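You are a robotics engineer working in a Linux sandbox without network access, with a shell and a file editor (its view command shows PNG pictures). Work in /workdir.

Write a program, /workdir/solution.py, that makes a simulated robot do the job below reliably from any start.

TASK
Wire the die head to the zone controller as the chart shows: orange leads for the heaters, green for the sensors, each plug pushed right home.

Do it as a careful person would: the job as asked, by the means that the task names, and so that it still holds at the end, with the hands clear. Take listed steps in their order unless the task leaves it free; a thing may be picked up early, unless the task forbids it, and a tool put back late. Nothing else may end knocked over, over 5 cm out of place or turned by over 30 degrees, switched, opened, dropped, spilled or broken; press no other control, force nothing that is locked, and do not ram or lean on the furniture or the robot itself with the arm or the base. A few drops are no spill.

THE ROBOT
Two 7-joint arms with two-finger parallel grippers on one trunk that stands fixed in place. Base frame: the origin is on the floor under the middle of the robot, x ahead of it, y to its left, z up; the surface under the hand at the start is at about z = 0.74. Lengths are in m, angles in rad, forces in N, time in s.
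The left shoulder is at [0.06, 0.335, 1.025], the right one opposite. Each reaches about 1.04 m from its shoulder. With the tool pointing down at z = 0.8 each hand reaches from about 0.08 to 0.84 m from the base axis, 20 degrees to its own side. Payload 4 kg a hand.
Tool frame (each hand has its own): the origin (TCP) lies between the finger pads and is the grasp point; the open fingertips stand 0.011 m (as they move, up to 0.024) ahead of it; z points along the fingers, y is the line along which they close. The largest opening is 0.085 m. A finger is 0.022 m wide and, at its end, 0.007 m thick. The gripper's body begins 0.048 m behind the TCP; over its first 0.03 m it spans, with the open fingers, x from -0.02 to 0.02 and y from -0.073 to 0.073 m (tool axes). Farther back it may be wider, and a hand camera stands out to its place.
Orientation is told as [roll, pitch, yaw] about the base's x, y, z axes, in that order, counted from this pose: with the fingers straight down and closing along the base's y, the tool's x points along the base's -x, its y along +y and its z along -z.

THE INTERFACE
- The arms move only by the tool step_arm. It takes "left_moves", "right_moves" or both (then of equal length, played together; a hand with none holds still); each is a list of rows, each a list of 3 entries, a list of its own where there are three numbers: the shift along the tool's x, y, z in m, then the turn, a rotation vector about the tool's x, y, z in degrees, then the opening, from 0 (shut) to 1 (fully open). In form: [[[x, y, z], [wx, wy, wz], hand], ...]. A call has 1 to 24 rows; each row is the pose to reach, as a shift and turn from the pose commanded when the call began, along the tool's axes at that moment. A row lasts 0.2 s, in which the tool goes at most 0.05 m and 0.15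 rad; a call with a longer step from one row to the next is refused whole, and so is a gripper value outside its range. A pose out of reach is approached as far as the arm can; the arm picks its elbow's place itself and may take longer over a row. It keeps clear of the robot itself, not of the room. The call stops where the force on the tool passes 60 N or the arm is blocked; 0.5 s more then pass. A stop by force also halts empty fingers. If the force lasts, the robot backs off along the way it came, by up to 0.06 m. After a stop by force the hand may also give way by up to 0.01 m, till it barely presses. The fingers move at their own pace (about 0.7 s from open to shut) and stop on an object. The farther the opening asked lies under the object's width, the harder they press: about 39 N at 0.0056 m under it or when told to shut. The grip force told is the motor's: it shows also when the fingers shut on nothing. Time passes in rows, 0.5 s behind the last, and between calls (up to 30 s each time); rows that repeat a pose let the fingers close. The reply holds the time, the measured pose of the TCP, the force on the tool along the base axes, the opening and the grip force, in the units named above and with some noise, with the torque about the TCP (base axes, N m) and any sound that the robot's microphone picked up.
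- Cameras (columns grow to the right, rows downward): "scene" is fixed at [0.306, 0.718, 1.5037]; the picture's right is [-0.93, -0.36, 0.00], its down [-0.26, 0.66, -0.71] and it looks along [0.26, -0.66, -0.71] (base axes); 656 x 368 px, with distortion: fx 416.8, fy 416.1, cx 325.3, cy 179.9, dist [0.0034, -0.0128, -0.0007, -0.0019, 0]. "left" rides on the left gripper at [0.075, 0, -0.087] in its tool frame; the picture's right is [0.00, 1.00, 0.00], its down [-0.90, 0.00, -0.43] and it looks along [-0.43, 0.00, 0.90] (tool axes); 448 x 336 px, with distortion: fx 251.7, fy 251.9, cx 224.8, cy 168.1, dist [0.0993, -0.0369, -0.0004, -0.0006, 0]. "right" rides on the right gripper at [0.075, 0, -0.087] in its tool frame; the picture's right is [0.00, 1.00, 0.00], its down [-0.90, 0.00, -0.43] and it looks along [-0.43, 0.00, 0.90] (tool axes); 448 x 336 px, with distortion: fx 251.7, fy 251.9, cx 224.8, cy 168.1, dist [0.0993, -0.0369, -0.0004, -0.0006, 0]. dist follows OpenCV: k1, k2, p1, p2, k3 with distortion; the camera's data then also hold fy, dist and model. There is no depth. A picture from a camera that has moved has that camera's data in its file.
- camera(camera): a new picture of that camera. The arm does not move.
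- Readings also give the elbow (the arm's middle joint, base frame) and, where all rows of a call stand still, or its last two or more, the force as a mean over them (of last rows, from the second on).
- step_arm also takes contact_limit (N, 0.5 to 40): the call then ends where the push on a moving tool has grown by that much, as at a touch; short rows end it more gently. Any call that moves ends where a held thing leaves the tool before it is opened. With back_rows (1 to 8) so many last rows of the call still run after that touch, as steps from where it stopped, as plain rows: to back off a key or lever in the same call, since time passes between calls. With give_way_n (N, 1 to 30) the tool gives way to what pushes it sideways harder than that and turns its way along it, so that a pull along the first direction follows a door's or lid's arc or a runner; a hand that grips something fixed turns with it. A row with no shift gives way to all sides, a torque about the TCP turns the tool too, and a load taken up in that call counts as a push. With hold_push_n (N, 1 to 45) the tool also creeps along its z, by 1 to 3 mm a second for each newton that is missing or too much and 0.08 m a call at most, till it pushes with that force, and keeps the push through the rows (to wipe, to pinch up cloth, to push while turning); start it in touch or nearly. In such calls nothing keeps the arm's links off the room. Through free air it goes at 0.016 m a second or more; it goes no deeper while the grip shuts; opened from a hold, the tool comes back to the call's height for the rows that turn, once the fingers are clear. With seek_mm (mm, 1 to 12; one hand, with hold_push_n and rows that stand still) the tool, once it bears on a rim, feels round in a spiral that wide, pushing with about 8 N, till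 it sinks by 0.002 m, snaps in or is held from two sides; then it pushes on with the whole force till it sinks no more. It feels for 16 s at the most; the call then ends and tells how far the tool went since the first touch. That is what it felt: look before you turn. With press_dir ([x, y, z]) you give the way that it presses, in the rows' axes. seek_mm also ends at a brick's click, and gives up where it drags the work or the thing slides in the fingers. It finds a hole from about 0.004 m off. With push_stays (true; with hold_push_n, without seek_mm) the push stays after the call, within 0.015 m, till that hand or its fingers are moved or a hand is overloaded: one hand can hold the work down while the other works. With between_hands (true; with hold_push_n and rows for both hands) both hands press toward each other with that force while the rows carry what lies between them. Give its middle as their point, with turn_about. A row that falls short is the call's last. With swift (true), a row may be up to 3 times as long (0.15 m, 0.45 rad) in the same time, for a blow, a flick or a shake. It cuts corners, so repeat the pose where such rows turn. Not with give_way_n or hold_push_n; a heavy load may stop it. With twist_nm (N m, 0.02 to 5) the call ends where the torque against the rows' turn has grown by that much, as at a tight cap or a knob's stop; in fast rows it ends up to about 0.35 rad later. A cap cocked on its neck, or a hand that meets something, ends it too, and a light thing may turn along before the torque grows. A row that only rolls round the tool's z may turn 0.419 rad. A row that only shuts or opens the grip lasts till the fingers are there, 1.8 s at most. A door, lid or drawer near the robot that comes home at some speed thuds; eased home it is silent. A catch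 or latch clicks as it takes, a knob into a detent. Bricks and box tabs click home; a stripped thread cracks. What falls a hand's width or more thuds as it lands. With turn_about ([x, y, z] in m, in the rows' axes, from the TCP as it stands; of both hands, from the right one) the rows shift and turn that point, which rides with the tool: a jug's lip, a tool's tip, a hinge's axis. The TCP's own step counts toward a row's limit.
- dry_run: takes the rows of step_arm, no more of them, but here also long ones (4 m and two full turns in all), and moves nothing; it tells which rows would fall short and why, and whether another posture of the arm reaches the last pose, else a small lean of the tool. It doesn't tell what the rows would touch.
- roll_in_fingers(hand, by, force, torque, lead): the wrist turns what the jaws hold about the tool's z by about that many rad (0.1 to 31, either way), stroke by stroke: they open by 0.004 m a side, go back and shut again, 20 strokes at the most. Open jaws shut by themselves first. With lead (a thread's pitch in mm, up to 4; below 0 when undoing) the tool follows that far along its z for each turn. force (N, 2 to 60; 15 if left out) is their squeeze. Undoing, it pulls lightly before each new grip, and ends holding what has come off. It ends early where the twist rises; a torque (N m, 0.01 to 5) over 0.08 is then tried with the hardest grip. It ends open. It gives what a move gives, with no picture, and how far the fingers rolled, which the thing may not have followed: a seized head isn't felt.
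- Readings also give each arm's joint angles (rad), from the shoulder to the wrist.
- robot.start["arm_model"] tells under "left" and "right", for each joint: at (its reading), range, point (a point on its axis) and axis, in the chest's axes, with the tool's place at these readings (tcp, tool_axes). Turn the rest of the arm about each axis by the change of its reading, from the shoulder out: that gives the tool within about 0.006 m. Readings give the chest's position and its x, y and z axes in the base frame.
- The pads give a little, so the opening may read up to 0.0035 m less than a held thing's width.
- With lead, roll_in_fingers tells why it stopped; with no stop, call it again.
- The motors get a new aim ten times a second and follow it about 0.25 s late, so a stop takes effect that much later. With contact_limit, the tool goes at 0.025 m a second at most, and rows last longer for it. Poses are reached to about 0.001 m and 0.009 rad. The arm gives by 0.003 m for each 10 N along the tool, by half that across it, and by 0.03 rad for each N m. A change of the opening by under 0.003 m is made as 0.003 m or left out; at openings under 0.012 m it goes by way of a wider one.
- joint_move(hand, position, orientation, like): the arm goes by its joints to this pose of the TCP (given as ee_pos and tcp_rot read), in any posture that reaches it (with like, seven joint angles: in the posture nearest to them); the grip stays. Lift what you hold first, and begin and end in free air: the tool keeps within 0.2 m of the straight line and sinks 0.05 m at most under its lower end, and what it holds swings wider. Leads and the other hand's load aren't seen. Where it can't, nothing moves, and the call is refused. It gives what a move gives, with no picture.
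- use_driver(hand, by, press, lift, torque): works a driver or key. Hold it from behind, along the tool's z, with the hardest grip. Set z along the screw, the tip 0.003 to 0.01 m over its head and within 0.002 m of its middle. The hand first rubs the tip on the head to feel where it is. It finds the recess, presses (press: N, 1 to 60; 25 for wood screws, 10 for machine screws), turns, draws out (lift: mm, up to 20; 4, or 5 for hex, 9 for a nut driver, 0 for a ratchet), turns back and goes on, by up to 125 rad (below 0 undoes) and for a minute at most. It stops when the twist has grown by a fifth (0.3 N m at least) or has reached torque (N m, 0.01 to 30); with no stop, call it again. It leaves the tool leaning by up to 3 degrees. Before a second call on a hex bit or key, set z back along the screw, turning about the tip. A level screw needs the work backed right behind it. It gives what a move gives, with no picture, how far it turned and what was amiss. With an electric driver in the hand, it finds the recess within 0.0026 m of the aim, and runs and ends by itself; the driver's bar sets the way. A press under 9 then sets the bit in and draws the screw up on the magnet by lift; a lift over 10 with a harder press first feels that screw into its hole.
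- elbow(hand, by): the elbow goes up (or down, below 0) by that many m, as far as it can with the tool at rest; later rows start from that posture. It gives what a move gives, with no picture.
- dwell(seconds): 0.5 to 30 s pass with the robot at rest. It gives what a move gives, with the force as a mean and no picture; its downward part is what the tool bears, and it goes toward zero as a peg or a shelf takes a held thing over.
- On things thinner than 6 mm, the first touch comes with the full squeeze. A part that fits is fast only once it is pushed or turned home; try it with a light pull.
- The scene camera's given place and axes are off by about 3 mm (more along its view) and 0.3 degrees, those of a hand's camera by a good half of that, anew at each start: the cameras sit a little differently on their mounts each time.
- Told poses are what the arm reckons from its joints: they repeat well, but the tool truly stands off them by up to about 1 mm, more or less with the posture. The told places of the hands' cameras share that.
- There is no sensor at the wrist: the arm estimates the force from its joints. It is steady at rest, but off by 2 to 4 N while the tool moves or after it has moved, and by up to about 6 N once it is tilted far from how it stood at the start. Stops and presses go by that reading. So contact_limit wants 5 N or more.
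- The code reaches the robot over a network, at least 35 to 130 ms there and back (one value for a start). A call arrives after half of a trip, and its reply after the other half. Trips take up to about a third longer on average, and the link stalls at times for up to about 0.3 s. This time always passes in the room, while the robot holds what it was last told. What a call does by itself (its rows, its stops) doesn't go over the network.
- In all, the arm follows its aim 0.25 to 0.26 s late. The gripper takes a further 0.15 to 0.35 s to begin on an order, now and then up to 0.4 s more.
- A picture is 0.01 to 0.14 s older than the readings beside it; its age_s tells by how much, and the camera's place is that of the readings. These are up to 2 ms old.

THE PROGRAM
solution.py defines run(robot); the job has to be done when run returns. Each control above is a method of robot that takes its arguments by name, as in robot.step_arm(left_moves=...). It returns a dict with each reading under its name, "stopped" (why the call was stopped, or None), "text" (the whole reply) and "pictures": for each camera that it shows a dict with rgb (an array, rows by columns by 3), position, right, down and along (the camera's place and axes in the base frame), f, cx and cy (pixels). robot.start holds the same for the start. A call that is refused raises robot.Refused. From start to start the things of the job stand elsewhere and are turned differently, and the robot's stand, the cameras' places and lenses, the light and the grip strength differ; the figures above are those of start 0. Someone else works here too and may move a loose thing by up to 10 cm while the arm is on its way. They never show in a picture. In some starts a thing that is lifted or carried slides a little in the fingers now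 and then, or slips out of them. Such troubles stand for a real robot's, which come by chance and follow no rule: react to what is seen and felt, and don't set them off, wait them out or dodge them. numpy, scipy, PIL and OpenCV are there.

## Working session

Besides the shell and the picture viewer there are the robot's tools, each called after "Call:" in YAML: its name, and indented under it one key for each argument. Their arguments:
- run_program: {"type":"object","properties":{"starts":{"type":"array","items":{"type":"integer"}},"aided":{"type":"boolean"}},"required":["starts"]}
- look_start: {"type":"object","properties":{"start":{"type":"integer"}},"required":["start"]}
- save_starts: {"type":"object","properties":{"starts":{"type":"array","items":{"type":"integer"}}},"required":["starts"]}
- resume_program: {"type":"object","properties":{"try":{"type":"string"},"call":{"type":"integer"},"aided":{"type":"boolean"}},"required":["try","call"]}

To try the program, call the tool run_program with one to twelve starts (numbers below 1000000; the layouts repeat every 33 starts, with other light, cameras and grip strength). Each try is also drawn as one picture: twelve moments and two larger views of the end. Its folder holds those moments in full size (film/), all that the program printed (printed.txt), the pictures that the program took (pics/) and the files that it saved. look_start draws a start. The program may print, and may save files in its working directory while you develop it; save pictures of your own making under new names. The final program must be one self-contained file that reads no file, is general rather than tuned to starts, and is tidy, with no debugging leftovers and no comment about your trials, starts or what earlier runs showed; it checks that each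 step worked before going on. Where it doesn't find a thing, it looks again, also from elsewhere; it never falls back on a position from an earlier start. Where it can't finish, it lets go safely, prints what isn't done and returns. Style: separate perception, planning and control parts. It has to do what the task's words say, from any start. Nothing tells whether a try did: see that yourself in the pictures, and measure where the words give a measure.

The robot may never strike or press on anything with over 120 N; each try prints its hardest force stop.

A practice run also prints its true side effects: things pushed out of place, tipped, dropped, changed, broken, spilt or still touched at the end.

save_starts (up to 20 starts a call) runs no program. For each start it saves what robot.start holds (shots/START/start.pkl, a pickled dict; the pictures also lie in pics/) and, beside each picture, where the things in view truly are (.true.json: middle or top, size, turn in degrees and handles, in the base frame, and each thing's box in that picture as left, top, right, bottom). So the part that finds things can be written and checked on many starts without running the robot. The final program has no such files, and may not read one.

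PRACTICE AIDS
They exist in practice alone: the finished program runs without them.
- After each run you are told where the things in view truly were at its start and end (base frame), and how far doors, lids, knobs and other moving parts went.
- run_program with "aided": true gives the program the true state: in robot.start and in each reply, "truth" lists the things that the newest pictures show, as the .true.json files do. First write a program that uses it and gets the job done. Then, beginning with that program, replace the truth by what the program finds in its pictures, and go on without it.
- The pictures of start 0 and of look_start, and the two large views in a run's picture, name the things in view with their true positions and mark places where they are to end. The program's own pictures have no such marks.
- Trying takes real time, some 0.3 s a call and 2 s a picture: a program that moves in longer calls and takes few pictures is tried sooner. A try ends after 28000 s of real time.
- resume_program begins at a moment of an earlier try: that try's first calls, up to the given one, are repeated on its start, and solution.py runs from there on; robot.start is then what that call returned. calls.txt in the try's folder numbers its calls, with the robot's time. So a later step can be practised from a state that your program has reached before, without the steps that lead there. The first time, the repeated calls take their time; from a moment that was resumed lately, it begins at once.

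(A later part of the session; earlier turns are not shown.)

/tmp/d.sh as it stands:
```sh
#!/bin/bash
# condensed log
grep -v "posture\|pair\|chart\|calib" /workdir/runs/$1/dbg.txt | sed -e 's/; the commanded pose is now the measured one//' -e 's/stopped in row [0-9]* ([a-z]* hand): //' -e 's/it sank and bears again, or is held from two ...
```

Call:
run_program:
  starts: [2,4,13]
  aided: true

```text
start 2: the program ran to its end; ended at 1330 s after 785 calls; force stops 0; side effects: none; picture: runs/010_start2/film.png
truly, at the start (base frame, m): orange heater lead middle [0.474, 0.328, 0.743]; orange heater plug middle [0.608, 0.402, 0.749], turned -77.0 degrees; orange heater plug middle [0.627, 0.318, 0.749], turned -77.0 degrees; green sensor lead middle [0.433, 0.175, 0.743]; green sensor plug middle [0.582, 0.215, 0.747], turned -91.0 degrees; green sensor plug middle [0.58, 0.129, 0.747], turned -91.0 degrees; orange heater lead middle [0.435, 0.055, 0.743]; orange heater plug middle [0.587, 0.079, 0.749], turned -97.0 degrees; orange heater plug middle [0.576, -0.007, 0.749], turned -97.0 degrees; green sensor lead middle [0.417, -0.168, 0.743]; green sensor plug middle [0.545, -0.082, 0.747], turned -72.0 degrees; green sensor plug middle [0.571, -0.164, 0.747], turned -72.0 degrees; orange heater lead middle [0.424, -0.275, 0.743]; orange heater plug middle [0.568, -0.222, 0.749], turned -86.0 degrees; orange heater plug middle [0.574, -0.308, 0.749], turned -86.0 degrees; green sensor lead middle [0.489, -0.474, 0.743]
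truly, at the end (base frame, m): orange heater lead middle [0.548, 0.02, 0.769]; orange heater plug middle [0.652, -0.095, 0.79], turned -90.0 degrees; orange heater plug middle [0.651, 0.132, 0.79], turned -89.0 degrees; green sensor lead middle [0.577, -0.009, 0.778]; green sensor plug middle [0.652, 0.179, 0.79], turned -91.0 degrees; green sensor plug middle [0.651, -0.231, 0.79], turned -95.0 degrees; orange heater lead middle [0.519, -0.044, 0.754]; orange heater plug middle [0.592, 0.156, 0.749], turned -38.0 degrees; orange heater plug middle [0.652, -0.187, 0.79], turned -90.0 degrees; green sensor lead middle [0.518, -0.033, 0.758]; green sensor plug middle [0.652, 0.087, 0.79], turned -90.0 degrees; green sensor plug middle [0.652, -0.141, 0.79], turned -90.0 degrees; orange heater lead middle [0.527, -0.123, 0.764]; orange heater plug middle [0.646, 0.04, 0.789], turned -88.0 degrees; orange heater plug middle [0.652, -0.279, 0.79], turned -90.0 degrees; green sensor lead middle [0.533, -0.162, 0.765]
Stopped: too many tries have failed
fails 11 shifts 2 extra pushes 2
Not done: heater socket 1 of the controller is empty; the plug in sensor socket 1 of the controller is not known to be right home; the plug in heater socket 2 of the controller is not known to be right home; the plug in sensor socket 2 of the controller is not known to be right home; the plug in heater socket 3 of the controller is not known to be right home; the plug in sensor socket 3 of the controller is not known to be right home; the plug in heater socket 1 of the die head is not known to be right home; the plug in sensor socket 1 of the die head is not known to be right home; the plug in heater socket 2 of the die head is not known to be right home; the plug in sensor socket 2 of the die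 head is not known to be right home; the plug in heater socket 3 of the die head is not known to be right home; the plug in sensor socket 3 of the die head is not known to be right home

start 4: the program ran to its end; ended at 1161 s after 806 calls; force stops 0; side effects: none; picture: runs/010_start4/film.png
truly, at the start (base frame, m): orange heater lead middle [0.563, 0.612, 0.743]; orange heater plug middle [0.71, 0.567, 0.749], turned -123.0 degrees; orange heater plug middle [0.662, 0.495, 0.749], turned -124.0 degrees; green sensor lead middle [0.377, 0.295, 0.743]; green sensor plug middle [0.52, 0.351, 0.747], turned -85.0 degrees; green sensor plug middle [0.528, 0.266, 0.747], turned -85.0 degrees; orange heater lead middle [0.375, 0.18, 0.743]; orange heater plug middle [0.523, 0.22, 0.749], turned -91.0 degrees; orange heater plug middle [0.521, 0.133, 0.749], turned -91.0 degrees; green sensor lead middle [0.383, 0.03, 0.743]; green sensor plug middle [0.529, 0.076, 0.747], turned -89.0 degrees; green sensor plug middle [0.531, -0.01, 0.747], turned -89.0 degrees; orange heater lead middle [0.297, -0.024, 0.742]; orange heater plug middle [0.445, 0.012, 0.749], turned -92.0 degrees; orange heater plug middle [0.442, -0.071, 0.749], turned -92.0 degrees; green sensor lead middle [0.541, -0.231, 0.743]
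truly, at the end (base frame, m): orange heater lead middle [0.5, 0.168, 0.762]; orange heater plug middle [0.602, 0.055, 0.789], turned -90.0 degrees; orange heater plug middle [0.602, 0.283, 0.79], turned -90.0 degrees; green sensor lead middle [0.463, 0.121, 0.762]; green sensor plug middle [0.597, 0.237, 0.789], turned -91.0 degrees; green sensor plug middle [0.602, 0.009, 0.79], turned -90.0 degrees; orange heater lead middle [0.508, 0.169, 0.763]; orange heater plug middle [0.602, 0.375, 0.789], turned -90.0 degrees; orange heater plug middle [0.601, -0.036, 0.79], turned -92.0 degrees; green sensor lead middle [0.511, 0.121, 0.763]; green sensor plug middle [0.602, 0.329, 0.79], turned -89.0 degrees; green sensor plug middle [0.602, -0.083, 0.79], turned -90.0 degrees; orange heater lead middle [0.48, 0.032, 0.76]; orange heater plug middle [0.602, 0.191, 0.79], turned -90.0 degrees; orange heater plug middle [0.602, -0.129, 0.79], turned -90.0 degrees; green sensor lead middle [0.492, -0.016, 0.777]
fails 4 shifts 1 extra pushes 6
Not done: the plug in sensor socket 2 of the controller is not known to be right home

start 13: the program ran to its end; ended at 1011 s after 653 calls; force stops 0; side effects: none; picture: runs/010_start13/film.png
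truly, at the start (base frame, m): orange heater lead middle [0.576, 0.391, 0.743]; orange heater plug middle [0.702, 0.479, 0.749], turned -72.0 degrees; orange heater plug middle [0.729, 0.396, 0.749], turned -72.0 degrees; green sensor lead middle [0.426, 0.213, 0.743]; green sensor plug middle [0.552, 0.301, 0.747], turned -71.0 degrees; green sensor plug middle [0.58, 0.219, 0.747], turned -71.0 degrees; orange heater lead middle [0.452, 0.08, 0.743]; orange heater plug middle [0.579, 0.162, 0.749], turned -75.0 degrees; orange heater plug middle [0.606, 0.085, 0.749], turned -73.0 degrees; green sensor lead middle [0.459, 0.052, 0.745]; green sensor plug middle [0.608, 0.027, 0.747], turned -122.0 degrees; green sensor plug middle [0.574, -0.053, 0.747], turned -111.0 degrees; orange heater lead middle [0.452, -0.182, 0.743]; orange heater plug middle [0.598, -0.132, 0.749], turned -88.0 degrees; orange heater plug middle [0.601, -0.219, 0.749], turned -88.0 degrees; green sensor lead middle [0.558, -0.363, 0.743]
truly, at the end (base frame, m): orange heater lead middle [0.517, 0.112, 0.764]; orange heater plug middle [0.652, 0.233, 0.79], turned -90.0 degrees; orange heater plug middle [0.652, 0.005, 0.79], turned -90.0 degrees; green sensor lead middle [0.529, 0.099, 0.761]; green sensor plug middle [0.652, 0.187, 0.79], turned -90.0 degrees; green sensor plug middle [0.652, -0.041, 0.79], turned -90.0 degrees; orange heater lead middle [0.562, 0.114, 0.762]; orange heater plug middle [0.652, 0.325, 0.79], turned -90.0 degrees; orange heater plug middle [0.652, -0.087, 0.79], turned -90.0 degrees; green sensor lead middle [0.563, 0.076, 0.766]; green sensor plug middle [0.653, 0.279, 0.79], turned -90.0 degrees; green sensor plug middle [0.652, -0.133, 0.79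], turned -90.0 degrees; orange heater lead middle [0.533, -0.026, 0.761]; orange heater plug middle [0.652, 0.141, 0.79], turned -90.0 degrees; orange heater plug middle [0.652, -0.179, 0.79], turned -90.0 degrees; green sensor lead middle [0.54, -0.067, 0.774]
fails 3 shifts 2 extra pushes 2
All plugs are home.
```

```bash
cd /workdir && /tmp/d.sh 010_start2 | cut -c1-170 | head -230
```

```text
#30 == plug 4 heater [-0.088 0.043] -8 -> 8 right lean 12 entry [0. 0.] risk 0.00 cost 0.73
#33 aim 0.05 0.6 1 [-2.3 -0.6 -1.1] yaw -0 tilt 90
#37 down [0. 0.6 0.5]
#39 shut 0.0179
#40 held [-0.6 0.2 -0. ] pitch 1.0 0.02 [-1.8 -0. -1. ] yaw -0 tilt 90
#43 held [-0.3 0.8 -0. ] pitch 1.4 0.02 [-1.8 0.1 -1.4] yaw 0 tilt 90
#47 seek 5 [4.2 0.2 0.2] False
#47 push [0. 0. 0.] [0. 0. 0.] 0.076 0.0 False
#48 push [-0.7 0.9 -0.6] [-5. -1. 0.] 0.009 0.0 False
#49 push [-0.7 0.9 -0.7] [-8. -1. 2.] 0.003 0.0 False
#50 push [-0.6 0.9 -0.6] [-13. -2. 3.] 0.008 0.0 False
#51 ~ step_arm None snap
#51 push [ 3.3 1. -0.5] [-12. -2. 3.] 0.004 0.0 True
#52 push [ 3.4 0.9 -0.4] [-16. -1. 3.] 0.003 0.0 True
#53 push [ 3.5 0.9 -0.3] [-18. -2. 3.] 0.008 0.0 True
#54 push [ 3.4 1. -0.4] [-17. -2. 2.] 0.005 0.0 True
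#55 push [ 3.7 0.9 -0.1] [-18. -3. 4.] 0.007 0.0 True
#56 push [ 3.6 1. -0.2] [-21. -4. 3.] 0.004 0.0 True
#56 pushed [ 3.6 1. -0.2] [-21. -4. 3.] True
#57 eased [3.7 0.9 0. ] [-2. -1. 1.]
#68 == plug 5 heater [-0.076 0.128] 36 -> 0 left lean 28 entry [20. 0.] risk 0.08 cost 0.06
#71 aim 0.12 2.4 1 [ 1.9 0.6 -4.4] yaw 0 tilt 90
#75 down [ 0.5 -0.3 -0.6]
#77 shut 0.0179
#78 held [-1.5 -1.2 0.2] pitch -8.1 0.01 [ 3.5 1.3 -4. ] yaw 2 tilt 90
#80 held [ 0.9 -1. 0.1] pitch -0.1 0.03 [ 3.6 0.7 -4.4] yaw 3 tilt 84
#83 ~ step_arm sank None
#83 seek 5 [11.2 0.1 0.2] False
#85 held [ 0.6 -0.7 0. ] pitch 3.7 0.12 [ 2.7 -0.4 -4.1] yaw -0 tilt 94
#88 ~ step_arm sank None
#88 seek 10 [ 9.3 -0.4 2.8] False
#91 ~ ['left an: row 4 (row 4: joint 7 at its end (1 is at the shoulder); short by 0.023 m and 0.087 rad)']
#92 ~ ['left an: row 2 (row 2: joint 7 at its end (1 is at the shoulder); short by 0.005 m and 0.017 rad)']
#94 FAILED
#104 moved 5 [-0.0 0.1] [-0.0 0.1] 33 0.0 UP 5 -9
#104 == plug 5 heater [-0.04 0.184] 33 -> 0 left lean 13 entry [0. 0.] risk 0.15 cost 0.25
#107 aim 0.06 0.8 4 [ 1.2 1. -6.1] yaw 1 tilt 90
#110 down [-0.5 -0. 0.4]
#112 shut 0.0172
#113 held [-3.1 -1.3 -0.5] pitch 7.0 0.05 [ 3.7 0.6 -6.1] yaw 2 tilt 90
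#115 held [-0.3 -0.7 0. ] pitch -1.1 0.02 [ 4.8 0.7 -6.2] yaw 1 tilt 98
#118 ~ step_arm the held thing left the tool None
#118 seek 5 [12.4 -0.2 -1.1] False
#121 FAILED
#130 moved 5 [-0.06 0.2] [-0.0 0.2] 48 0.0 UP 5 -12
#130 == plug 5 heater [-0.046 0.28 ] 48 -> 0 right lean 21 entry [0. 0.] risk 0.17 cost 0.74
#133 aim 0.14 0.4 4 [ 0.6 1.5 -4.8] yaw 2 tilt 85
#136 down [-0.1 -0.3 0.1]
#138 shut 0.0179
#139 held [-3.7 -0.5 -0.8] pitch 4.5 0.02 [ 4.6 1.4 -4.3] yaw 2 tilt 85
#141 held [ 1.9 0.2 -0. ] pitch 4.5 0.02 [ 2.3 0.5 -4.1] yaw 2 tilt 97
#145 ~ step_arm sank None
#145 seek 5 [9.5 1.5 2.8] False
#147 held [-0.3 0.5 0. ] pitch 1.9 0.12 [ 3.6 -0.9 -4.7] yaw -3 tilt 91
#150 ~ step_arm sank None
#150 seek 10 [9.9 0.2 5.1] False
#156 FAILED
#165 == plug 8 sensor [-0.094 -0.114] 19 -> 7 right lean 12 entry [-45. 0.] risk 0.18 cost 0.95
#168 aim 0.06 0.5 1 [-1.4 0.1 -1.1] yaw -0 tilt 90
#172 down [ 0.6 0. -0.2]
#174 shut 0.025
#175 held [-1.2 -0.2 -0. ] pitch -3.2 0.02 [-0.1 0.1 -1.1] yaw 0 tilt 90
#177 held [-0. 0.1 -0. ] pitch -2.2 0.01 [-0.9 -0. -0.9] yaw 0 tilt 90
#181 seek 5 [4.6 0.1 0. ] False
#181 push [0. 0. 0.] [0. 0. 0.] 0.025 0.025 False
#182 push [-0.1 -0.3 -0.4] [-4. -2. 3.] 0.012 0.025 False
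#183 ~ step_arm None snap
#183 push [ 3.8 -0.4 -0.6] [ 0. -2. 2.] 0.004 0.025 True
#184 push [ 4. -0.3 -0.4] [-4. -2. 0.] 0.007 0.025 True
#185 push [ 3.9 -0.2 -0.6] [-9. -2. 3.] 0.004 0.025 True
#186 push [ 4. -0.3 -0.5] [-14. -2. 4.] 0.006 0.025 True
#187 push [ 4.1 -0.3 -0.4] [-16. -2. 4.] 0.006 0.025 True
#188 push [ 4. -0.4 -0.5] [-16. -2. 2.] 0.006 0.025 True
#189 push [ 3.9 -0.3 -0.6] [-20. -4. 5.] 0.001 0.025 True
#190 push [ 4. -0.3 -0.6] [-21. -4. 5.] 0.001 0.025 True
#190 pushed [ 4. -0.3 -0.6] [-21. -4. 5.] True
#191 eased [ 4.1 -0.4 -0.5] [ 0. -1. 3.]
#202 == plug 9 sensor [-0.12 -0.032] 19 -> 3 left lean 12 entry [20. 0.] risk 1.08 cost 0.90
#205 aim 0.06 0.1 0 [-0.7 0.5 -1.1] yaw -1 tilt 90
#209 down [-0.4 0. -0.1]
#211 shut 0.0254
#212 held [ 0.7 -0.6 -0. ] pitch -3.1 0.02 [-0.6 -0.4 -1.1] yaw 1 tilt 90
#214 held [ 0. -0.9 -0. ] pitch -2.9 0.01 [-0.1 0.3 -0.6] yaw 1 tilt 90
#217 ~ step_arm sank None
#217 seek 5 [ 4.7 -0.5 -0.1] False
#217 push [0. 0. 0.] [0. 0. 0.] 0.016 0.0 False
#218 push [-0.3 0.1 -0.3] [-6. 2. 2.] 0.007 0.0 False
#219 push [-0.2 0.2 -0.3] [-9. 2. 3.] 0.006 0.0 False
#220 push [ 0.1 0.5 -0.2] [-12. 2. 4.] 0.01 0.0 False
#221 ~ step_arm None snap
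#221 push [ 4.1 0.6 -0.5] [-9. 2. 2.] 0.004 0.0 True
#222 push [ 4.2 0.6 -0.4] [-13. 2. 2.] 0.003 0.0 True
#223 push [ 4.3 0.7 -0.3] [-16. 2. 4.] 0.006 0.0 True
#224 push [ 4.4 0.8 -0.3] [-18. 2. 4.] 0.007 0.0 True
#225 push [ 4.3 0.7 -0.3] [-18. 2. 4.] 0.003 0.0 True
#226 push [ 4.4 0.6 -0.3] [-19. 2. 3.] 0.003 0.0 True
#227 push [ 4.4 0.6 -0.3] [-21. 2. 3.] 0.004 0.0 True
#227 pushed [ 4.4 0.6 -0.3] [-21. 2. 3.] True
#228 eased [ 4.4 0.7 -0.3] [-0. -0. 0.]
#239 == plug 7 sensor [-0.084 0.264] -1 -> 1 left lean 12 entry [-15. 0.] risk 0.06 cost 1.25
#242 aim 0.07 0.9 0 [-1.3 -0.5 -1.1] yaw -1 tilt 90
#246 down [ 0.2 -0.1 -0.2]
#248 shut 0.025
#249 held [-0.2 -0.1 -0. ] pitch 0.0 0.03 [-1.2 -0.4 -1.1] yaw 0 tilt 90
#251 held [-1.3 -0.3 0. ] pitch -3.1 0.02 [ 0.3 -0.4 -1.6] yaw -0 tilt 90
#255 ~ step_arm sank None
#255 seek 5 [5.3 0.1 0.3] False
#255 push [0. 0. 0.] [0. 0. 0.] 0.029 0.025 False
#256 push [-0.2 0.1 -0.7] [-4. 1. 1.] 0.007 0.025 False
#257 push [-0.2 0.1 -0.9] [-9. 1. 2.] 0.001 0.025 False
#258 push [ 0.1 0.1 -0.7] [-12. 1. 3.] 0.006 0.025 False
#259 ~ step_arm None snap
#259 push [ 4.4 0.3 -0.8] [-10. 2. 2.] 0.005 0.025 True
#260 push [ 4.4 0.4 -0.9] [-15. 2. 2.] 0.003 0.025 True
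#261 push [ 4.4 0.4 -0.8] [-16. 2. 2.] 0.004 0.025 True
#262 push [ 4.3 0.3 -0.9] [-18. 2. 2.] 0.001 0.025 True
#263 push [ 4.4 0.3 -0.9] [-20. 2. 3.] 0.001 0.025 True
#264 push [ 4.4 0.3 -0.9] [-19. 2. 2.] 0.001 0.025 True
#265 push [ 4.4 0.3 -0.8] [-21. 2. 2.] 0.004 0.025 True
#265 pushed [ 4.4 0.3 -0.8] [-21. 2. 2.] True
#266 eased [ 4.4 0.3 -0.8] [-3. 0. 0.]
#277 == plug 10 sensor [-0.085 0.177] 4 -> 9 right lean 22 entry [-80. 0.] risk 0.33 cost 0.25
#280 aim 0.12 1.8 4 [-1.5 -0.2 -1.1] yaw 0 tilt 90
#284 down [-0.1 -0.8 0.4]
#286 shut 0.025
#287 held [2.1 0.3 0. ] pitch 2.6 0.03 [-3.6 -0.7 -0.9] yaw 0 tilt 90
#290 held [-3.1 0.2 0. ] pitch -2.1 0.03 [ 0.8 0.2 -2.4] yaw 0 tilt 91
#293 ~ step_arm sank None
#293 seek 5 [6. 0.2 1.6] False
#293 push [0. 0. 0.] [0. 0. 0.] 0.034 0.025 False
#294 push [-0.7 -0.1 -0.9] [-5. -3. 1.] 0.005 0.025 False
#295 push [-0.6 -0.1 -0.8] [-7. -2. 1.] 0.009 0.025 False
#296 push [-0.4 -0.2 -1. ] [-11. -2. 2.] 0.004 0.025 False
#297 ~ step_arm None snap
#297 push [ 3.8 -0.3 -1.1] [-9. -2. 2.] 0.003 0.025 True
#298 push [ 3.9 -0.1 -1. ] [-14. -1. 3.] 0.004 0.025 True
#299 push [ 4. -0.1 -0.9] [-15. -2. 3.] 0.007 0.025 True
#300 push [ 3.8 -0.1 -1.2] [-20. -3. 5.] 0.001 0.025 True
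#301 push [ 3.8 -0.2 -1.2] [-20. -2. 4.] 0.002 0.025 True
#302 push [ 3.8 -0.2 -1.1] [-19. -2. 3.] 0.003 0.025 True
#303 push [ 3.9 -0.2 -1. ] [-20. -2. 4.] 0.006 0.025 True
#303 pushed [ 3.9 -0.2 -1. ] [-20. -2. 4.] True
#304 eased [ 4. -0.4 -0.8] [ 2. -0. 0.]
#315 == plug 3 heater [-0.09 -0.258] 4 -> 10 right lean 12 entry [0. 0.] risk 0.00 cost 1.26
#318 aim 0.05 0.1 0 [-1.6 -0.2 -1.1] yaw -0 tilt 90
#321 down [-0.7 0.4 0.1]
#323 shut 0.0179
#324 held [-0.3 0.2 0. ] pitch 1.1 0.02 [-2.2 0.2 -1. ] yaw -0 tilt 90
#327 held [-0. 0.2 0. ] pitch 1.6 0.02 [-1.8 0.4 -1. ] yaw 0 tilt 90
#330 ~ step_arm sank None
#330 seek 5 [ 4. -0.2 0.4] False
#330 push [0. 0. 0.] [0. 0. 0.] 0.034 0.0 False
#331 push [-0.7 -0.1 -1. ] [-2. -1. -1.] 0.003 0.0 False
#332 push [-0.5 0. -0.9] [-8. -1. 2.] 0.004 0.0 False
#333 push [-0.2 -0.1 -0.7] [-12. -2. 4.] 0.01 0.0 False
#334 ~ step_arm None snap
#334 push [ 3.6 -0.2 -1.1] [-10. -0. -0.] 0.01 0.0 True
#335 push [ 3.8 0.1 -0.9] [-14. -2. 3.] 0.006 0.0 True
#336 push [ 3.8 0.1 -0.9] [-16. -1. 3.] 0.009 0.0 True
#337 push [ 3.7 0.1 -1. ] [-18. -1. 3.] 0.003 0.0 True
#338 push [ 3.7 0. -1. ] [-19. -0. 2.] 0.003 0.0 True
#339 push [ 3.7 0. -1. ] [-19. -0. 2.] 0.003 0.0 True
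#340 push [ 3.7 0.1 -1. ] [-21. -1. 4.] 0.003 0.0 True
#340 pushed [ 3.7 0.1 -1. ] [-21. -1. 4.] True
#341 eased [ 3.6 0.2 -1.2] [-0. -2. 1.]
#352 == plug 2 heater [-0.096 -0.171] 3 -> 4 left lean 33 entry [-15. 0.] risk 0.06 cost 0.06
#355 aim 0.12 0.9 1 [-1.7 0.7 -1.1] yaw -0 tilt 90
#359 down [ 0.5 0.6 -0. ]
#361 shut 0.0179
#362 held [ 0.3 -0.5 -0. ] pitch 0.0 0.01 [-2. -0. -1.1] yaw 1 tilt 90
#364 held [-1. -0.5 0. ] pitch -0.6 0.01 [-1.1 -0.2 -1.3] yaw 0 tilt 90
#367 seek 5 [ 4.8 -0.3 -1.9] False
#367 push [0. 0. 0.] [0. 0. 0.] 0.089 0.0 False
#368 push [-0.4 1.9 -1.2] [-5. 1. 1.] 0.012 0.0 False
#369 push [-0.5 2. -1.4] [-8. 2. 2.] 0.004 0.0 False
#370 push [-0.5 2.1 -1.4] [-11. 2. 2.] 0.005 0.0 False
#371 push [-0.5 2. -1.5] [-17. 4. 4.] 0.005 0.0 False
#372 push [-0.2 2. -1.6] [-20. 4. 5.] 0.007 0.0 False
#373 push [ 0.2 2. -1.8] [-24. 5. 5.] 0.007 0.0 False
#374 push [ 2.1 2. -2.3] [-25. 5. 5.] 0.007 0.0 False
#375 push [ 2.8 2.1 -2.2] [-26. 5. 4.] 0.006 0.0 False
#376 push [ 4.7 2.4 -2.3] [-27. 3. 2.] 0.004 0.0 False
#377 push [ 6.6 2.2 -2.7] [-28. 3. 2.] 0.005 0.0 False
#378 push [ 8. 2.5 -2.7] [-29. 3. 2.] 0.005 0.0 False
#378 pushed [ 8. 2.5 -2.7] [-29. 3. 2.] False
#379 eased [ 8.1 2.5 -2.6] [-1. -1. -0.]
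#383 thumb heater socket 3 of the controller [-0.1 0.1 0.1] 0.0105
#383 push [0. 0. 0.] [0. 0. 0.] 0.004 0.0 False
#384 push [ 1.4 -0.5 0.2] [-2. 0. -0.] 0.004 0.0 False
#385 push [ 1.7 -0.5 0.1] [-6. 0. 0.] 0.01 0.0 False
#386 push [ 1.9 -0.9 -0.2] [-12. 2. 2.] 0.008 0.0 False
#387 push [ 2.1 -0.8 -1.1] [-15. 2. 2.] 0.003 0.0 False
#388 push [ 2.3 -0.8 -1.3] [-20. 2. 3.] 0.006 0.0 False
#389 push [ 2.4 -1.1 -1.5] [-24. 3. 4.] 0.01 0.0 False
#390 push [ 2.1 -1.1 -1.7] [-26. 3. 4.] 0.005 0.0 False
#391 push [ 2.2 -1.2 -1.9] [-30. 3. 4.] 0.005 0.0 False
#392 push [ 2.3 -1.3 -2.2] [-34. 4. 5.] 0.004 0.0 False
#393 push [ 2.4 -1.3 -2.2] [-35. 4. 4.] 0.008 0.0 False
#394 push [ 2.5 -1.1 -2.6] [-38. 3. 4.] 0.004 0.0 False
#395 push [ 2.5 -0.8 -2.5] [-38. 3. 4.] 0.003 0.0 False
#396 push [ 2.6 -0.8 -2.5] [-40. 3. 4.] 0.003 0.0 False
#397 pushed [ 2.7 -0.7 -2.4] [-40. 2. 3.] False
#398 eased [ 2.1 -0.4 -1.8] [-5. -2. 1.]
#409 == plug 6 sensor [-0.058 -0.325] 24 -> 5 right lean 12 entry [0. 0.] risk 0.00 cost 1.60
#412 aim 0.06 0.3 0 [ 98.2 112.4 41.9] yaw -24 tilt 90
#415 down [-0.1 0. 0.5]
#417 shut 0.0254
#418 held [-0.4 -0.2 -0. ] pitch -2.7 0.02 [ 96.3 112.7 46.5] yaw -24 tilt 90
#421 held [-0.7 0. -0. ] pitch -3.3 0.02 [ 40.5 90.8 -78.4] yaw -1 tilt 90
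#424 seek 5 [ 5.1 -0.8 0.3] False
#424 push [0. 0. 0.] [0. 0. 0.] 0.039 0.025 False
#425 push [-0.5 -0.1 -0.8] [-5. -3. -0.] 0.009 0.025 False
#426 push [-0.2 0.1 -1.1] [-8. -3. 2.] 0.004 0.025 False
#427 ~ step_arm None snap
#427 push [ 3.9 0.2 -1.1] [-5. -2. 0.] 0.003 0.025 True
#428 push [ 4. 0. -0.9] [-9. -2. 3.] 0.007 0.025 True
#429 push [ 4. 0.2 -1. ] [-14. -4. 4.] 0.006 0.025 True
#430 push [ 4. 0.2 -1. ] [-16. -4. 3.] 0.005 0.025 True
#431 push [ 4. 0.1 -1. ] [-18. -3. 4.] 0.004 0.025 True
#432 push [ 3.8 0. -1.2] [-20. -4. 4.] 0.005 0.025 True
#433 push [ 3.9 0.1 -1.1] [-18. -4. 3.] 0.002 0.025 True
#434 push [ 3.9 0.1 -1.1] [-20. -4. 3.] 0.003 0.025 True
#434 pushed [ 3.9 0.1 -1.1] [-20. -4. 3.] True
#435 eased [ 4. 0. -0.9] [-0. -0. 1.]
#446 moved 11 [-0.0 -0.4] [-0.032 -0.3] -68 0.0 
#446 == plug 11 sensor [-0.032 -0.378] -68 -> [-0.075 -0.36 ] right lean 12 entry [0. 0.] risk 0.00 cost 1.14
#449 aim 0.05 0.6 0 [-174.5 89.9 41.9] yaw 68 tilt 90
#452 down [-0.4 0.5 -0. ]
#454 shut 0.0254
#456 ~ ['rightcan: row 17 (row 17: joint 6, 7 at its end (1 is at the shoulder); short by 0.001 m and 0.122 rad)']
```

```bash
cd /workdir && sed -i 's/grep -v "posture/grep -v "  push \\|  eased\\|posture/' /tmp/d.sh && /tmp/d.sh 010_start2 | cut -c1-150 | awk -F'[# ]' '$2>=446' | grep -v "down\|sank\|snap$"
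```

```text
#446 moved 11 [-0.0 -0.4] [-0.032 -0.3] -68 0.0 
#446 == plug 11 sensor [-0.032 -0.378] -68 -> [-0.075 -0.36 ] right lean 12 entry [0. 0.] risk 0.00 cost 1.14
#449 aim 0.05 0.6 0 [-174.5 89.9 41.9] yaw 68 tilt 90
#454 shut 0.0254
#456 ~ ['rightcan: row 17 (row 17: joint 6, 7 at its end (1 is at the shoulder); short by 0.001 m and 0.122 rad)']
#460 FAILED
#469 == plug 0 heater [-0.037 0.367] 14 -> 2 left lean 12 entry [0. 0.] risk 0.00 cost 1.70
#472 aim 0.05 0.9 1 [-1.8 0.4 -1.1] yaw 0 tilt 90
#477 shut 0.0179
#478 held [-0.4 -0.7 -0. ] pitch 1.1 0.02 [-1.7 -0.4 -1. ] yaw -1 tilt 90
#481 held [ 0.5 -0.2 0. ] pitch 2.0 0.02 [-2.4 0.1 -0.5] yaw -1 tilt 90
#485 seek 5 [ 4.4 -0.2 -0.8] False
#496 pushed [ 7.4 2. -3.6] [-31. 3. 2.] False
#501 thumb heater socket 2 of the controller [-0.6 -0. 0.4] 0.0113
#514 pushed [ 3.2 -0.7 -1.6] [-40. 3. 6.] False
#526 == plug 1 heater [-0.055 0.452] 32 -> 6 left lean 12 entry [0. 0.] risk 0.00 cost -0.12
#529 aim 0.05 1.0 0 [-1.6 -0. -1.1] yaw 0 tilt 90
#534 shut 0.0179
#535 held [-0.4 -1. -0. ] pitch 1.2 0.03 [-1.2 0.3 -1. ] yaw -0 tilt 90
#538 held [-0.3 -0.2 -0. ] pitch -1.2 0.03 [-0.9 0.3 -2.2] yaw 0 tilt 88
#542 seek 5 [6.3 0.6 2.2] False
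#553 pushed [ 4.6 0.4 -1.2] [-21. 4. 3.] True
#565 == plug 11 sensor [-0.032 -0.377] -65 -> [-0.075 -0.36 ] right lean 12 entry [0. 0.] risk 0.00 cost 2.15
#568 aim 0.05 0.5 0 [-168.1 99.2 41.9] yaw 65 tilt 90
#573 shut 0.0254
#574 ~ ['rightcan: row 21 (row 21: joint 6, 7 at its end (1 is at the shoulder); short by 0.001 m and 0.105 rad)']
#578 FAILED
#587 == plug 11 sensor [-0.031 -0.376] -62 -> [-0.075 -0.36 ] right lean 12 entry [0. 0.] risk 0.00 cost 3.16
#590 aim 0.04 0.8 1 [-160.5 108.9 41.9] yaw 61 tilt 90
#595 shut 0.025
#596 ~ ['rightcan: row 21 (row 21: joint 6, 7 at its end (1 is at the shoulder); short by 0.001 m and 0.122 rad)']
#600 FAILED
#609 == plug 11 sensor [-0.03 -0.375] -58 -> [-0.23 -0.174] right lean 3 entry [ 0. -45.] CORD risk 0.28 cost 3.97
#617 shut 0.0027
#630 moved 11 [-0.1 -0.2] [-0.1 -0.2] -9 0.036 
#630 == plug 11 sensor [-0.104 -0.266] -9 -> 11 right lean 12 entry [0. 0.] risk 0.00 cost 0.56
#633 aim 0.07 0.4 0 [75.3 95.9 41.9] yaw 9 tilt 90
#638 shut 0.0254
#639 held [-0.7 0.5 -0. ] pitch -3.2 0.03 [73.5 95.8 46.2] yaw 9 tilt 90
#641 held [-1.2 0.2 -0. ] pitch -1.0 0.01 [ 37.8 92.5 -79.6] yaw 1 tilt 90
#645 seek 5 [ 6. -0.1 0.2] False
#652 pushed [ 3.9 0. -0.7] [-20. -1. 4.] True
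#664 == plug 5 heater [-0.043 0.272] 54 -> [-0.291 0.08 ] left lean 3 entry [0. 0.] CORD risk 1.00 cost 4.51
#671 shut 0.0027
#672 ~ step_arm the force on the tool changed by as much as was asked; the commanded pose now lies on the row's line, as far along as the tool got Non
#676 FAILED
#685 == plug 5 heater [-0.042 0.271] 50 -> [-0.131 0.07 ] left lean 3 entry [-60. -45.] CORD risk 0.68 cost 5.07
#692 shut 0.0012
#705 moved 5 [-0.0 0.1] [-0.0 0.187 ] 67 0.0 UP 6 4
#705 == plug 5 heater [-0.086 0.187] 67 -> 0 left lean 16 entry [0. 0.] risk 1.11 cost 1.80
#708 aim 0.21 1.1 11 [ 0.7 2.1 -4.9] yaw 9 tilt 80
#712 shut 0.0
#715 FAILED
#724 moved 5 [-0.0 0.1] [-0.076 0.1] 57 0.0 
#724 == plug 5 heater [-0.076 0.198] 57 -> 0 left lean 22 entry [0. 0.] risk 1.00 cost 2.79
#727 aim 0.1 2.5 1 [-1.4 0.8 -1.1] yaw -0 tilt 90
#732 shut 0.0179
#733 held [ 2.6 -1. -0. ] pitch -0.1 0.01 [-1.5 0.6 -1.1] yaw -0 tilt 90
#734 ~ step_arm the force on the tool changed by as much as was asked; the commanded pose now lies on the row's line, as far along as the tool got Non
#738 FAILED
#747 == plug 5 heater [-0.077 0.203] 57 -> 0 left lean 23 entry [0. 0.] risk 1.00 cost 3.71
#750 aim 0.11 0.7 7 [ 0.3 2. -4.6] yaw 2 tilt 90
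#755 shut 0.0175
#756 held [ 2.1 -1.3 -0.4] pitch -14.0 0.02 [ 4. 0.6 -4.3] yaw 1 tilt 90
#757 ~ step_arm the force on the tool changed by as much as was asked; the commanded pose now lies on the row's line, as far along as the tool got Non
#761 FAILED
#770 == plug 5 heater [-0.074 0.206] 56 -> 0 left lean 23 entry [0. 0.] risk 1.00 cost 3.91
#773 aim 0.12 0.3 5 [ 0.3 1. -4.3] yaw -0 tilt 90
#778 shut 0.0175
#779 held [-1.7 -1.2 0.3] pitch -13.2 0.01 [ 2.9 0.7 -4.1] yaw -0 tilt 90
#780 ~ step_arm the force on the tool changed by as much as was asked; the commanded pose now lies on the row's line, as far along as the tool got Non
#784 FAILED
```

```bash
cd /workdir && /tmp/d.sh 010_start4 | cut -c1-150 | grep -v "down\|sank\|snap$\|shut 0.0"
```

```text
#30 == plug 10 sensor [-0.087 -0.024] 1 -> 1 left lean 12 entry [0. 0.] risk 0.00 cost 0.73
#33 aim 0.07 1.2 1 [ 0.7 -1.7 -0.3] yaw -1 tilt 90
#39 held [-0.8 2. -0. ] pitch -3.0 0.03 [ 1.6 -1.4 -0.3] yaw 0 tilt 90
#42 held [-0.6 1.7 -0. ] pitch -2.7 0.01 [ 0.9 -1.6 -0.4] yaw 0 tilt 90
#46 seek 5 [ 5.3 -1.3 0.8] False
#57 pushed [ 4.3 -0.4 -1.5] [-22. -1. 3.] True
#69 moved 4 [-0.1 -0.0] [-0.1 -0.0] 0 0.0 
#69 == plug 8 sensor [-0.086 -0.107] -13 -> 9 right lean 12 entry [0. 0.] risk 0.00 cost -0.23
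#72 aim 0.07 1.0 0 [ 2. -0.4 -0.3] yaw -1 tilt 90
#79 held [-1. 1.5 -0. ] pitch -3.1 0.03 [ 2.9 -0.9 -0.2] yaw -1 tilt 90
#82 held [0.2 1.4 0. ] pitch -3.1 0.01 [ 1.5 -1.9 0. ] yaw -1 tilt 90
#85 seek 5 [ 5.8 -1.3 0.2] False
#95 pushed [ 4.1 -0.3 -1.3] [-20. -1. 2.] True
#107 == plug 4 heater [-0.16 -0.06] 1 -> 4 right lean 12 entry [0. 0.] risk 0.00 cost 0.94
#110 aim 0.05 0.8 0 [ 0.6 -1.6 -0.3] yaw -1 tilt 90
#116 held [-0.7 1.2 0. ] pitch -0.0 0.02 [ 0.4 -1. -0.3] yaw 0 tilt 90
#119 held [0.4 0.8 0. ] pitch 1.0 0.02 [ 0.7 -1.8 -0.2] yaw 1 tilt 91
#123 seek 5 [ 4.7 -1.4 1.4] False
#133 pushed [ 3. 0.3 -2.2] [-21. -3. 3.] True
#145 == plug 1 heater [-0.169 -0.175] -51 -> 10 left lean 12 entry [20. 0.] risk 0.08 cost -0.05
#148 aim 0.05 2.8 0 [ 0.3 -0.7 -0.3] yaw 0 tilt 90
#155 held [-1.1 1.5 0. ] pitch 0.5 0.03 [ 2.1 -1.2 -0.4] yaw -0 tilt 90
#157 held [1.6 1.7 0. ] pitch 1.2 0.02 [-0.2 -1.7 -0.8] yaw 0 tilt 90
#161 seek 5 [ 4.6 -1.6 0.4] False
#169 pushed [ 3.7 1.3 -0.8] [-20. 4. 3.] True
#181 == plug 2 heater [-0.091 0.119] -2 -> 0 left lean 12 entry [-80. 0.] risk 0.32 cost 1.33
#184 aim 0.04 0.3 1 [-0.1 -1.5 -0.3] yaw -1 tilt 90
#191 held [-0.7 1.9 0. ] pitch 0.6 0.02 [ 0.6 -1.9 -0.4] yaw -0 tilt 91
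#193 held [ 0.9 1.7 -0. ] pitch 2.4 0.02 [-0.3 -1.7 0. ] yaw -0 tilt 91
#196 seek 5 [ 3.6 -1.2 -0.2] False
#204 pushed [ 3.3 1. -0.8] [-20. -1. 5.] True
#216 == plug 3 heater [-0.093 0.029] -15 -> 8 right lean 12 entry [20. 0.] risk 1.08 cost 0.89
#219 aim 0.06 0.8 0 [ 0.5 -1.5 -0.3] yaw -1 tilt 90
#226 held [0.8 1. 0. ] pitch -0.9 0.08 [ 0.1 -0.7 -0.3] yaw -0 tilt 90
#228 held [ 1.5 1. -0. ] pitch 3.5 0.02 [-0.8 -1.2 1.1] yaw 0 tilt 92
#231 seek 5 [ 4. -1.2 -0.7] False
#242 pushed [ 3.9 -0.3 -1.4] [-21. -2. 3.] True
#254 == plug 5 heater [0.049 0.394] -31 -> 2 left lean 12 entry [0. 0.] risk 0.00 cost 1.83
#257 aim 0.05 0.8 2 [ 0.2 -1.3 -0.3] yaw -1 tilt 90
#263 held [-1.1 1.5 -0. ] pitch 0.6 0.03 [ 0.7 -1.7 -0.4] yaw 0 tilt 90
#266 held [ 1.1 1.4 -0. ] pitch 1.0 0.02 [-0.2 -1.7 -0.2] yaw -0 tilt 90
#269 seek 5 [ 4.6 -1.1 0.5] False
#279 pushed [ 3.6 -0.7 -1.2] [-21. 1. 3.] True
#291 == plug 0 heater [0.093 0.465] 24 -> 6 left lean 12 entry [0. 0.] risk 0.00 cost -0.18
#294 aim 0.05 1.0 1 [-0.5 -0.9 -0.3] yaw -0 tilt 90
#301 held [-1.4 1.6 -0. ] pitch 1.0 0.03 [ 0.3 -1.2 -0.4] yaw -1 tilt 90
#304 held [0.3 1.7 0. ] pitch 2.0 0.02 [ 0.3 -2.1 -0.1] yaw -1 tilt 90
#308 seek 5 [ 4.2 -1.7 0.3] False
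#318 pushed [ 3.6 1.2 -1.8] [-20. 1. 3.] True
#330 == plug 7 sensor [-0.087 0.165] 9 -> 7 right lean 22 entry [-80. 0.] risk 1.32 cost 2.58
#333 aim 0.23 0.7 6 [ 0. -0.7 -0.3] yaw 3 tilt 90
#342 FAILED
#351 moved 7 [-0.0 0.1] [-0.0 0.1] 7 0.1 
#351 == plug 7 sensor [-0.062 0.175] 7 -> 7 right lean 33 entry [-100. 0.] risk 0.94 cost 2.50
#354 aim 0.26 1.3 3 [ 1.3 -1.8 -0.3] yaw -0 tilt 90
#361 held [3.5 0.8 0. ] pitch -1.6 0.05 [ 0.3 -0.7 -0.3] yaw -0 tilt 90
#362 ~ step_arm the force on the tool changed by as much as was asked; the commanded pose now lies on the row's line, as far along as the tool got Non
#366 ~ step_arm None pop
#366 FAILED
#375 EMPTY heater socket 1 of the controller [(0.0), (0.0), (0.018156618)]
#375 moved 2 [-0.0 0.2] [-0.1 0.275 ] 42 0.0 UP 3 -14
#375 moved 7 [-0.0 0.1] [-0.1 0.1] 9 0.0 
#375 == plug 2 heater [-0.118 0.275] 42 -> 0 left lean 2 entry [ 0. -25.] risk 2.65 cost 2.46
#378 aim 0.02 0.7 1 [ 1.4 -0.4 -3.1] yaw 1 tilt 89
#382 ~ step_arm the force on the tool changed by as much as was asked; the commanded pose now lies on the row's line, as far along as the tool got Non
#384 FAILED
#393 == plug 7 sensor [-0.147 0.165] 9 -> 7 right lean 12 entry [-80. 0.] risk 1.32 cost 2.91
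#396 aim 0.13 1.6 1 [ 2.9 -0.8 -0.3] yaw 1 tilt 90
#405 FAILED
#414 moved 2 [-0.1 0.2] [-0.1 0.2] 48 0.0 UP 3 -14
#414 moved 7 [-0.1 0.1] [-0.1 0.1] -5 0.0 
#414 == plug 2 heater [-0.1 0.286] 48 -> 0 left lean 2 entry [35. 0.] risk 2.14 cost 2.14
#417 aim 0.02 0.4 3 [ 0.5 -1.3 -2.3] yaw 0 tilt 87
#424 held [-2. 0.8 -0.5] pitch 8.0 0.04 [ 2.4 -0.6 -2.1] yaw 0 tilt 87
#426 held [-0.6 1.4 0.1] pitch 1.1 0.03 [ 2.3 -1.2 -3.1] yaw -3 tilt 101
#430 seek 5 [ 7.1 -1.7 2.4] False
#440 pushed [ 3.7 0. -1.7] [-20. -1. 3.] True
#452 == plug 7 sensor [-0.118 0.179] -4 -> 7 right lean 33 entry [-30. 0.] risk 0.12 cost 2.10
#455 aim 0.14 1.3 1 [ 1.5 -1.3 -0.3] yaw -0 tilt 90
#462 held [ 0.3 1.4 -0. ] pitch -2.8 0.04 [ 1.2 -0.8 -0.3] yaw -0 tilt 90
#464 held [-1.2 1.2 -0. ] pitch -2.7 0.03 [ 0.8 -1. 0.1] yaw 0 tilt 90
#468 seek 5 [ 4.8 -1.1 0.4] False
#479 pushed [ 4.8 -1.3 -1.6] [-21. -4. 4.] True
#491 == plug 6 sensor [-0.094 0.246] 48 -> 3 right lean 33 entry [ 0. 45.] risk 0.80 cost 0.96
#494 aim 0.14 1.1 1 [ 1.3 -0.9 -0.3] yaw 0 tilt 90
#501 held [-0. 1.1 0. ] pitch -3.5 0.03 [ 1.3 -1.3 -0.3] yaw 0 tilt 90
#503 held [-3.1 1.4 -0. ] pitch 0.2 0.04 [ 3.2 -1.4 -0.4] yaw 0 tilt 94
#507 seek 5 [ 6.7 -0.6 0.3] False
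#521 pushed [-1.9 -0.6 -3. ] [-30. -6. 7.] False
#526 thumb sensor socket 2 of the controller [-0.1 -0.1 -0.2] 0.0109
#540 pushed [ 5.5 1.5 -2.9] [-32. -5. 3.] False
#552 == plug 9 sensor [ 0.08 -0.36] -34 -> [-0.2 -0.277] left lean 22 entry [0. 0.] CORD risk 0.00 cost 3.85
#573 == plug 9 sensor [-0.057 -0.3 ] -28 -> 11 right lean 12 entry [0. 0.] risk 0.00 cost 1.66
#576 aim 0.07 0.7 0 [-15.2 123.1 42.7] yaw 28 tilt 90
#582 held [-0.4 0.8 0. ] pitch -2.1 0.03 [-16.8 121.7 42.1] yaw 28 tilt 90
#585 held [0.5 1. 0. ] pitch -2.6 0.01 [ 39.1 89.9 -77.4] yaw -0 tilt 90
#589 seek 5 [ 6.2 -1.4 0.5] False
#600 pushed [ 4.7 0. -0.9] [-22. -1. 4.] True
#612 == plug 11 sensor [ 0.032 -0.433] -27 -> 5 right lean 12 entry [0. 0.] risk 0.00 cost -0.13
#615 aim 0.07 0.4 0 [-154.4 199.7 42.7] yaw 27 tilt 90
#621 held [-1.4 1. -0. ] pitch -2.2 0.03 [-154.7 198.7 36.8] yaw 28 tilt 90
#624 held [ 0.3 0.9 -0. ] pitch -2.8 0.02 [ 35.4 89.8 -79.8] yaw -2 tilt 91
#628 seek 5 [ 7.7 -1.1 0.6] False
#642 pushed [ 5.3 0. -1.4] [-19. -3. 2.] True
#662 thumb heater socket 2 of the controller [0.7 0.1 0.3] 0.0109
#676 pushed [ 2.8 -0.3 -0.2] [-40. -1. 4.] False
#680 inspect sensor socket 2 of the controller 4.1 0.0 0.793 [-3.9 -1.2 -0.6] yaw -2 tilt 91
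#684 thumb sensor socket 2 of the controller [ 0.1 0.2 -0. ] 0.0109
#697 pushed [ 2.6 -0.1 -2.1] [-40. 0. 5.] False
#705 thumb sensor socket 1 of the die head [ 0.1 0.4 -0.4] 0.0109
#719 pushed [ 3.7 -1. -0.9] [-38. 5. 3.] False
#723 inspect heater socket 2 of the die head 1.3 0.0 0.7 [-1. -0.4 -0.6] yaw -2 tilt 90
#736 inspect sensor socket 2 of the controller 4.7 0.0 0.8 [-4.9 -1.2 -1.6] yaw -2 tilt 91
#740 thumb sensor socket 2 of the controller [-0.1 -0.1 0.2] 0.0109
#754 pushed [ 3.2 -0.9 -1.7] [-38. -0. 4.] False
#758 inspect heater socket 1 of the die head 1.3 0.0 0.7 [-0. -1.4 -1.6] yaw 0 tilt 91
#758 inspect heater socket 2 of the die head 1.3 0.0 0.7 [-1. -0.4 -0.6] yaw -2 tilt 90
#771 inspect sensor socket 2 of the controller 4.7 0.0 0.8 [-4.9 -1.2 -1.6] yaw 0 tilt 91
#775 thumb sensor socket 2 of the controller [-0. 0.1 -0. ] 0.0104
#789 pushed [ 2.9 0. -2. ] [-41. 0. 3.] False
#793 inspect heater socket 1 of the die head 1.2 0.0 0.7 [-0. -1.4 -1.6] yaw 0 tilt 91
#793 inspect heater socket 2 of the die head 1.8 0.0 0.7 [-1. -0.4 -0.6] yaw -2 tilt 90
#806 inspect sensor socket 2 of the controller 4.7 0.0 0.8 [-4.9 -1.2 -1.6] yaw -1 tilt 92
#806 inspect heater socket 2 of the die head 1.3 0.0 0.719 [-1. -0.4 -0.6] yaw -2 tilt 90
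```

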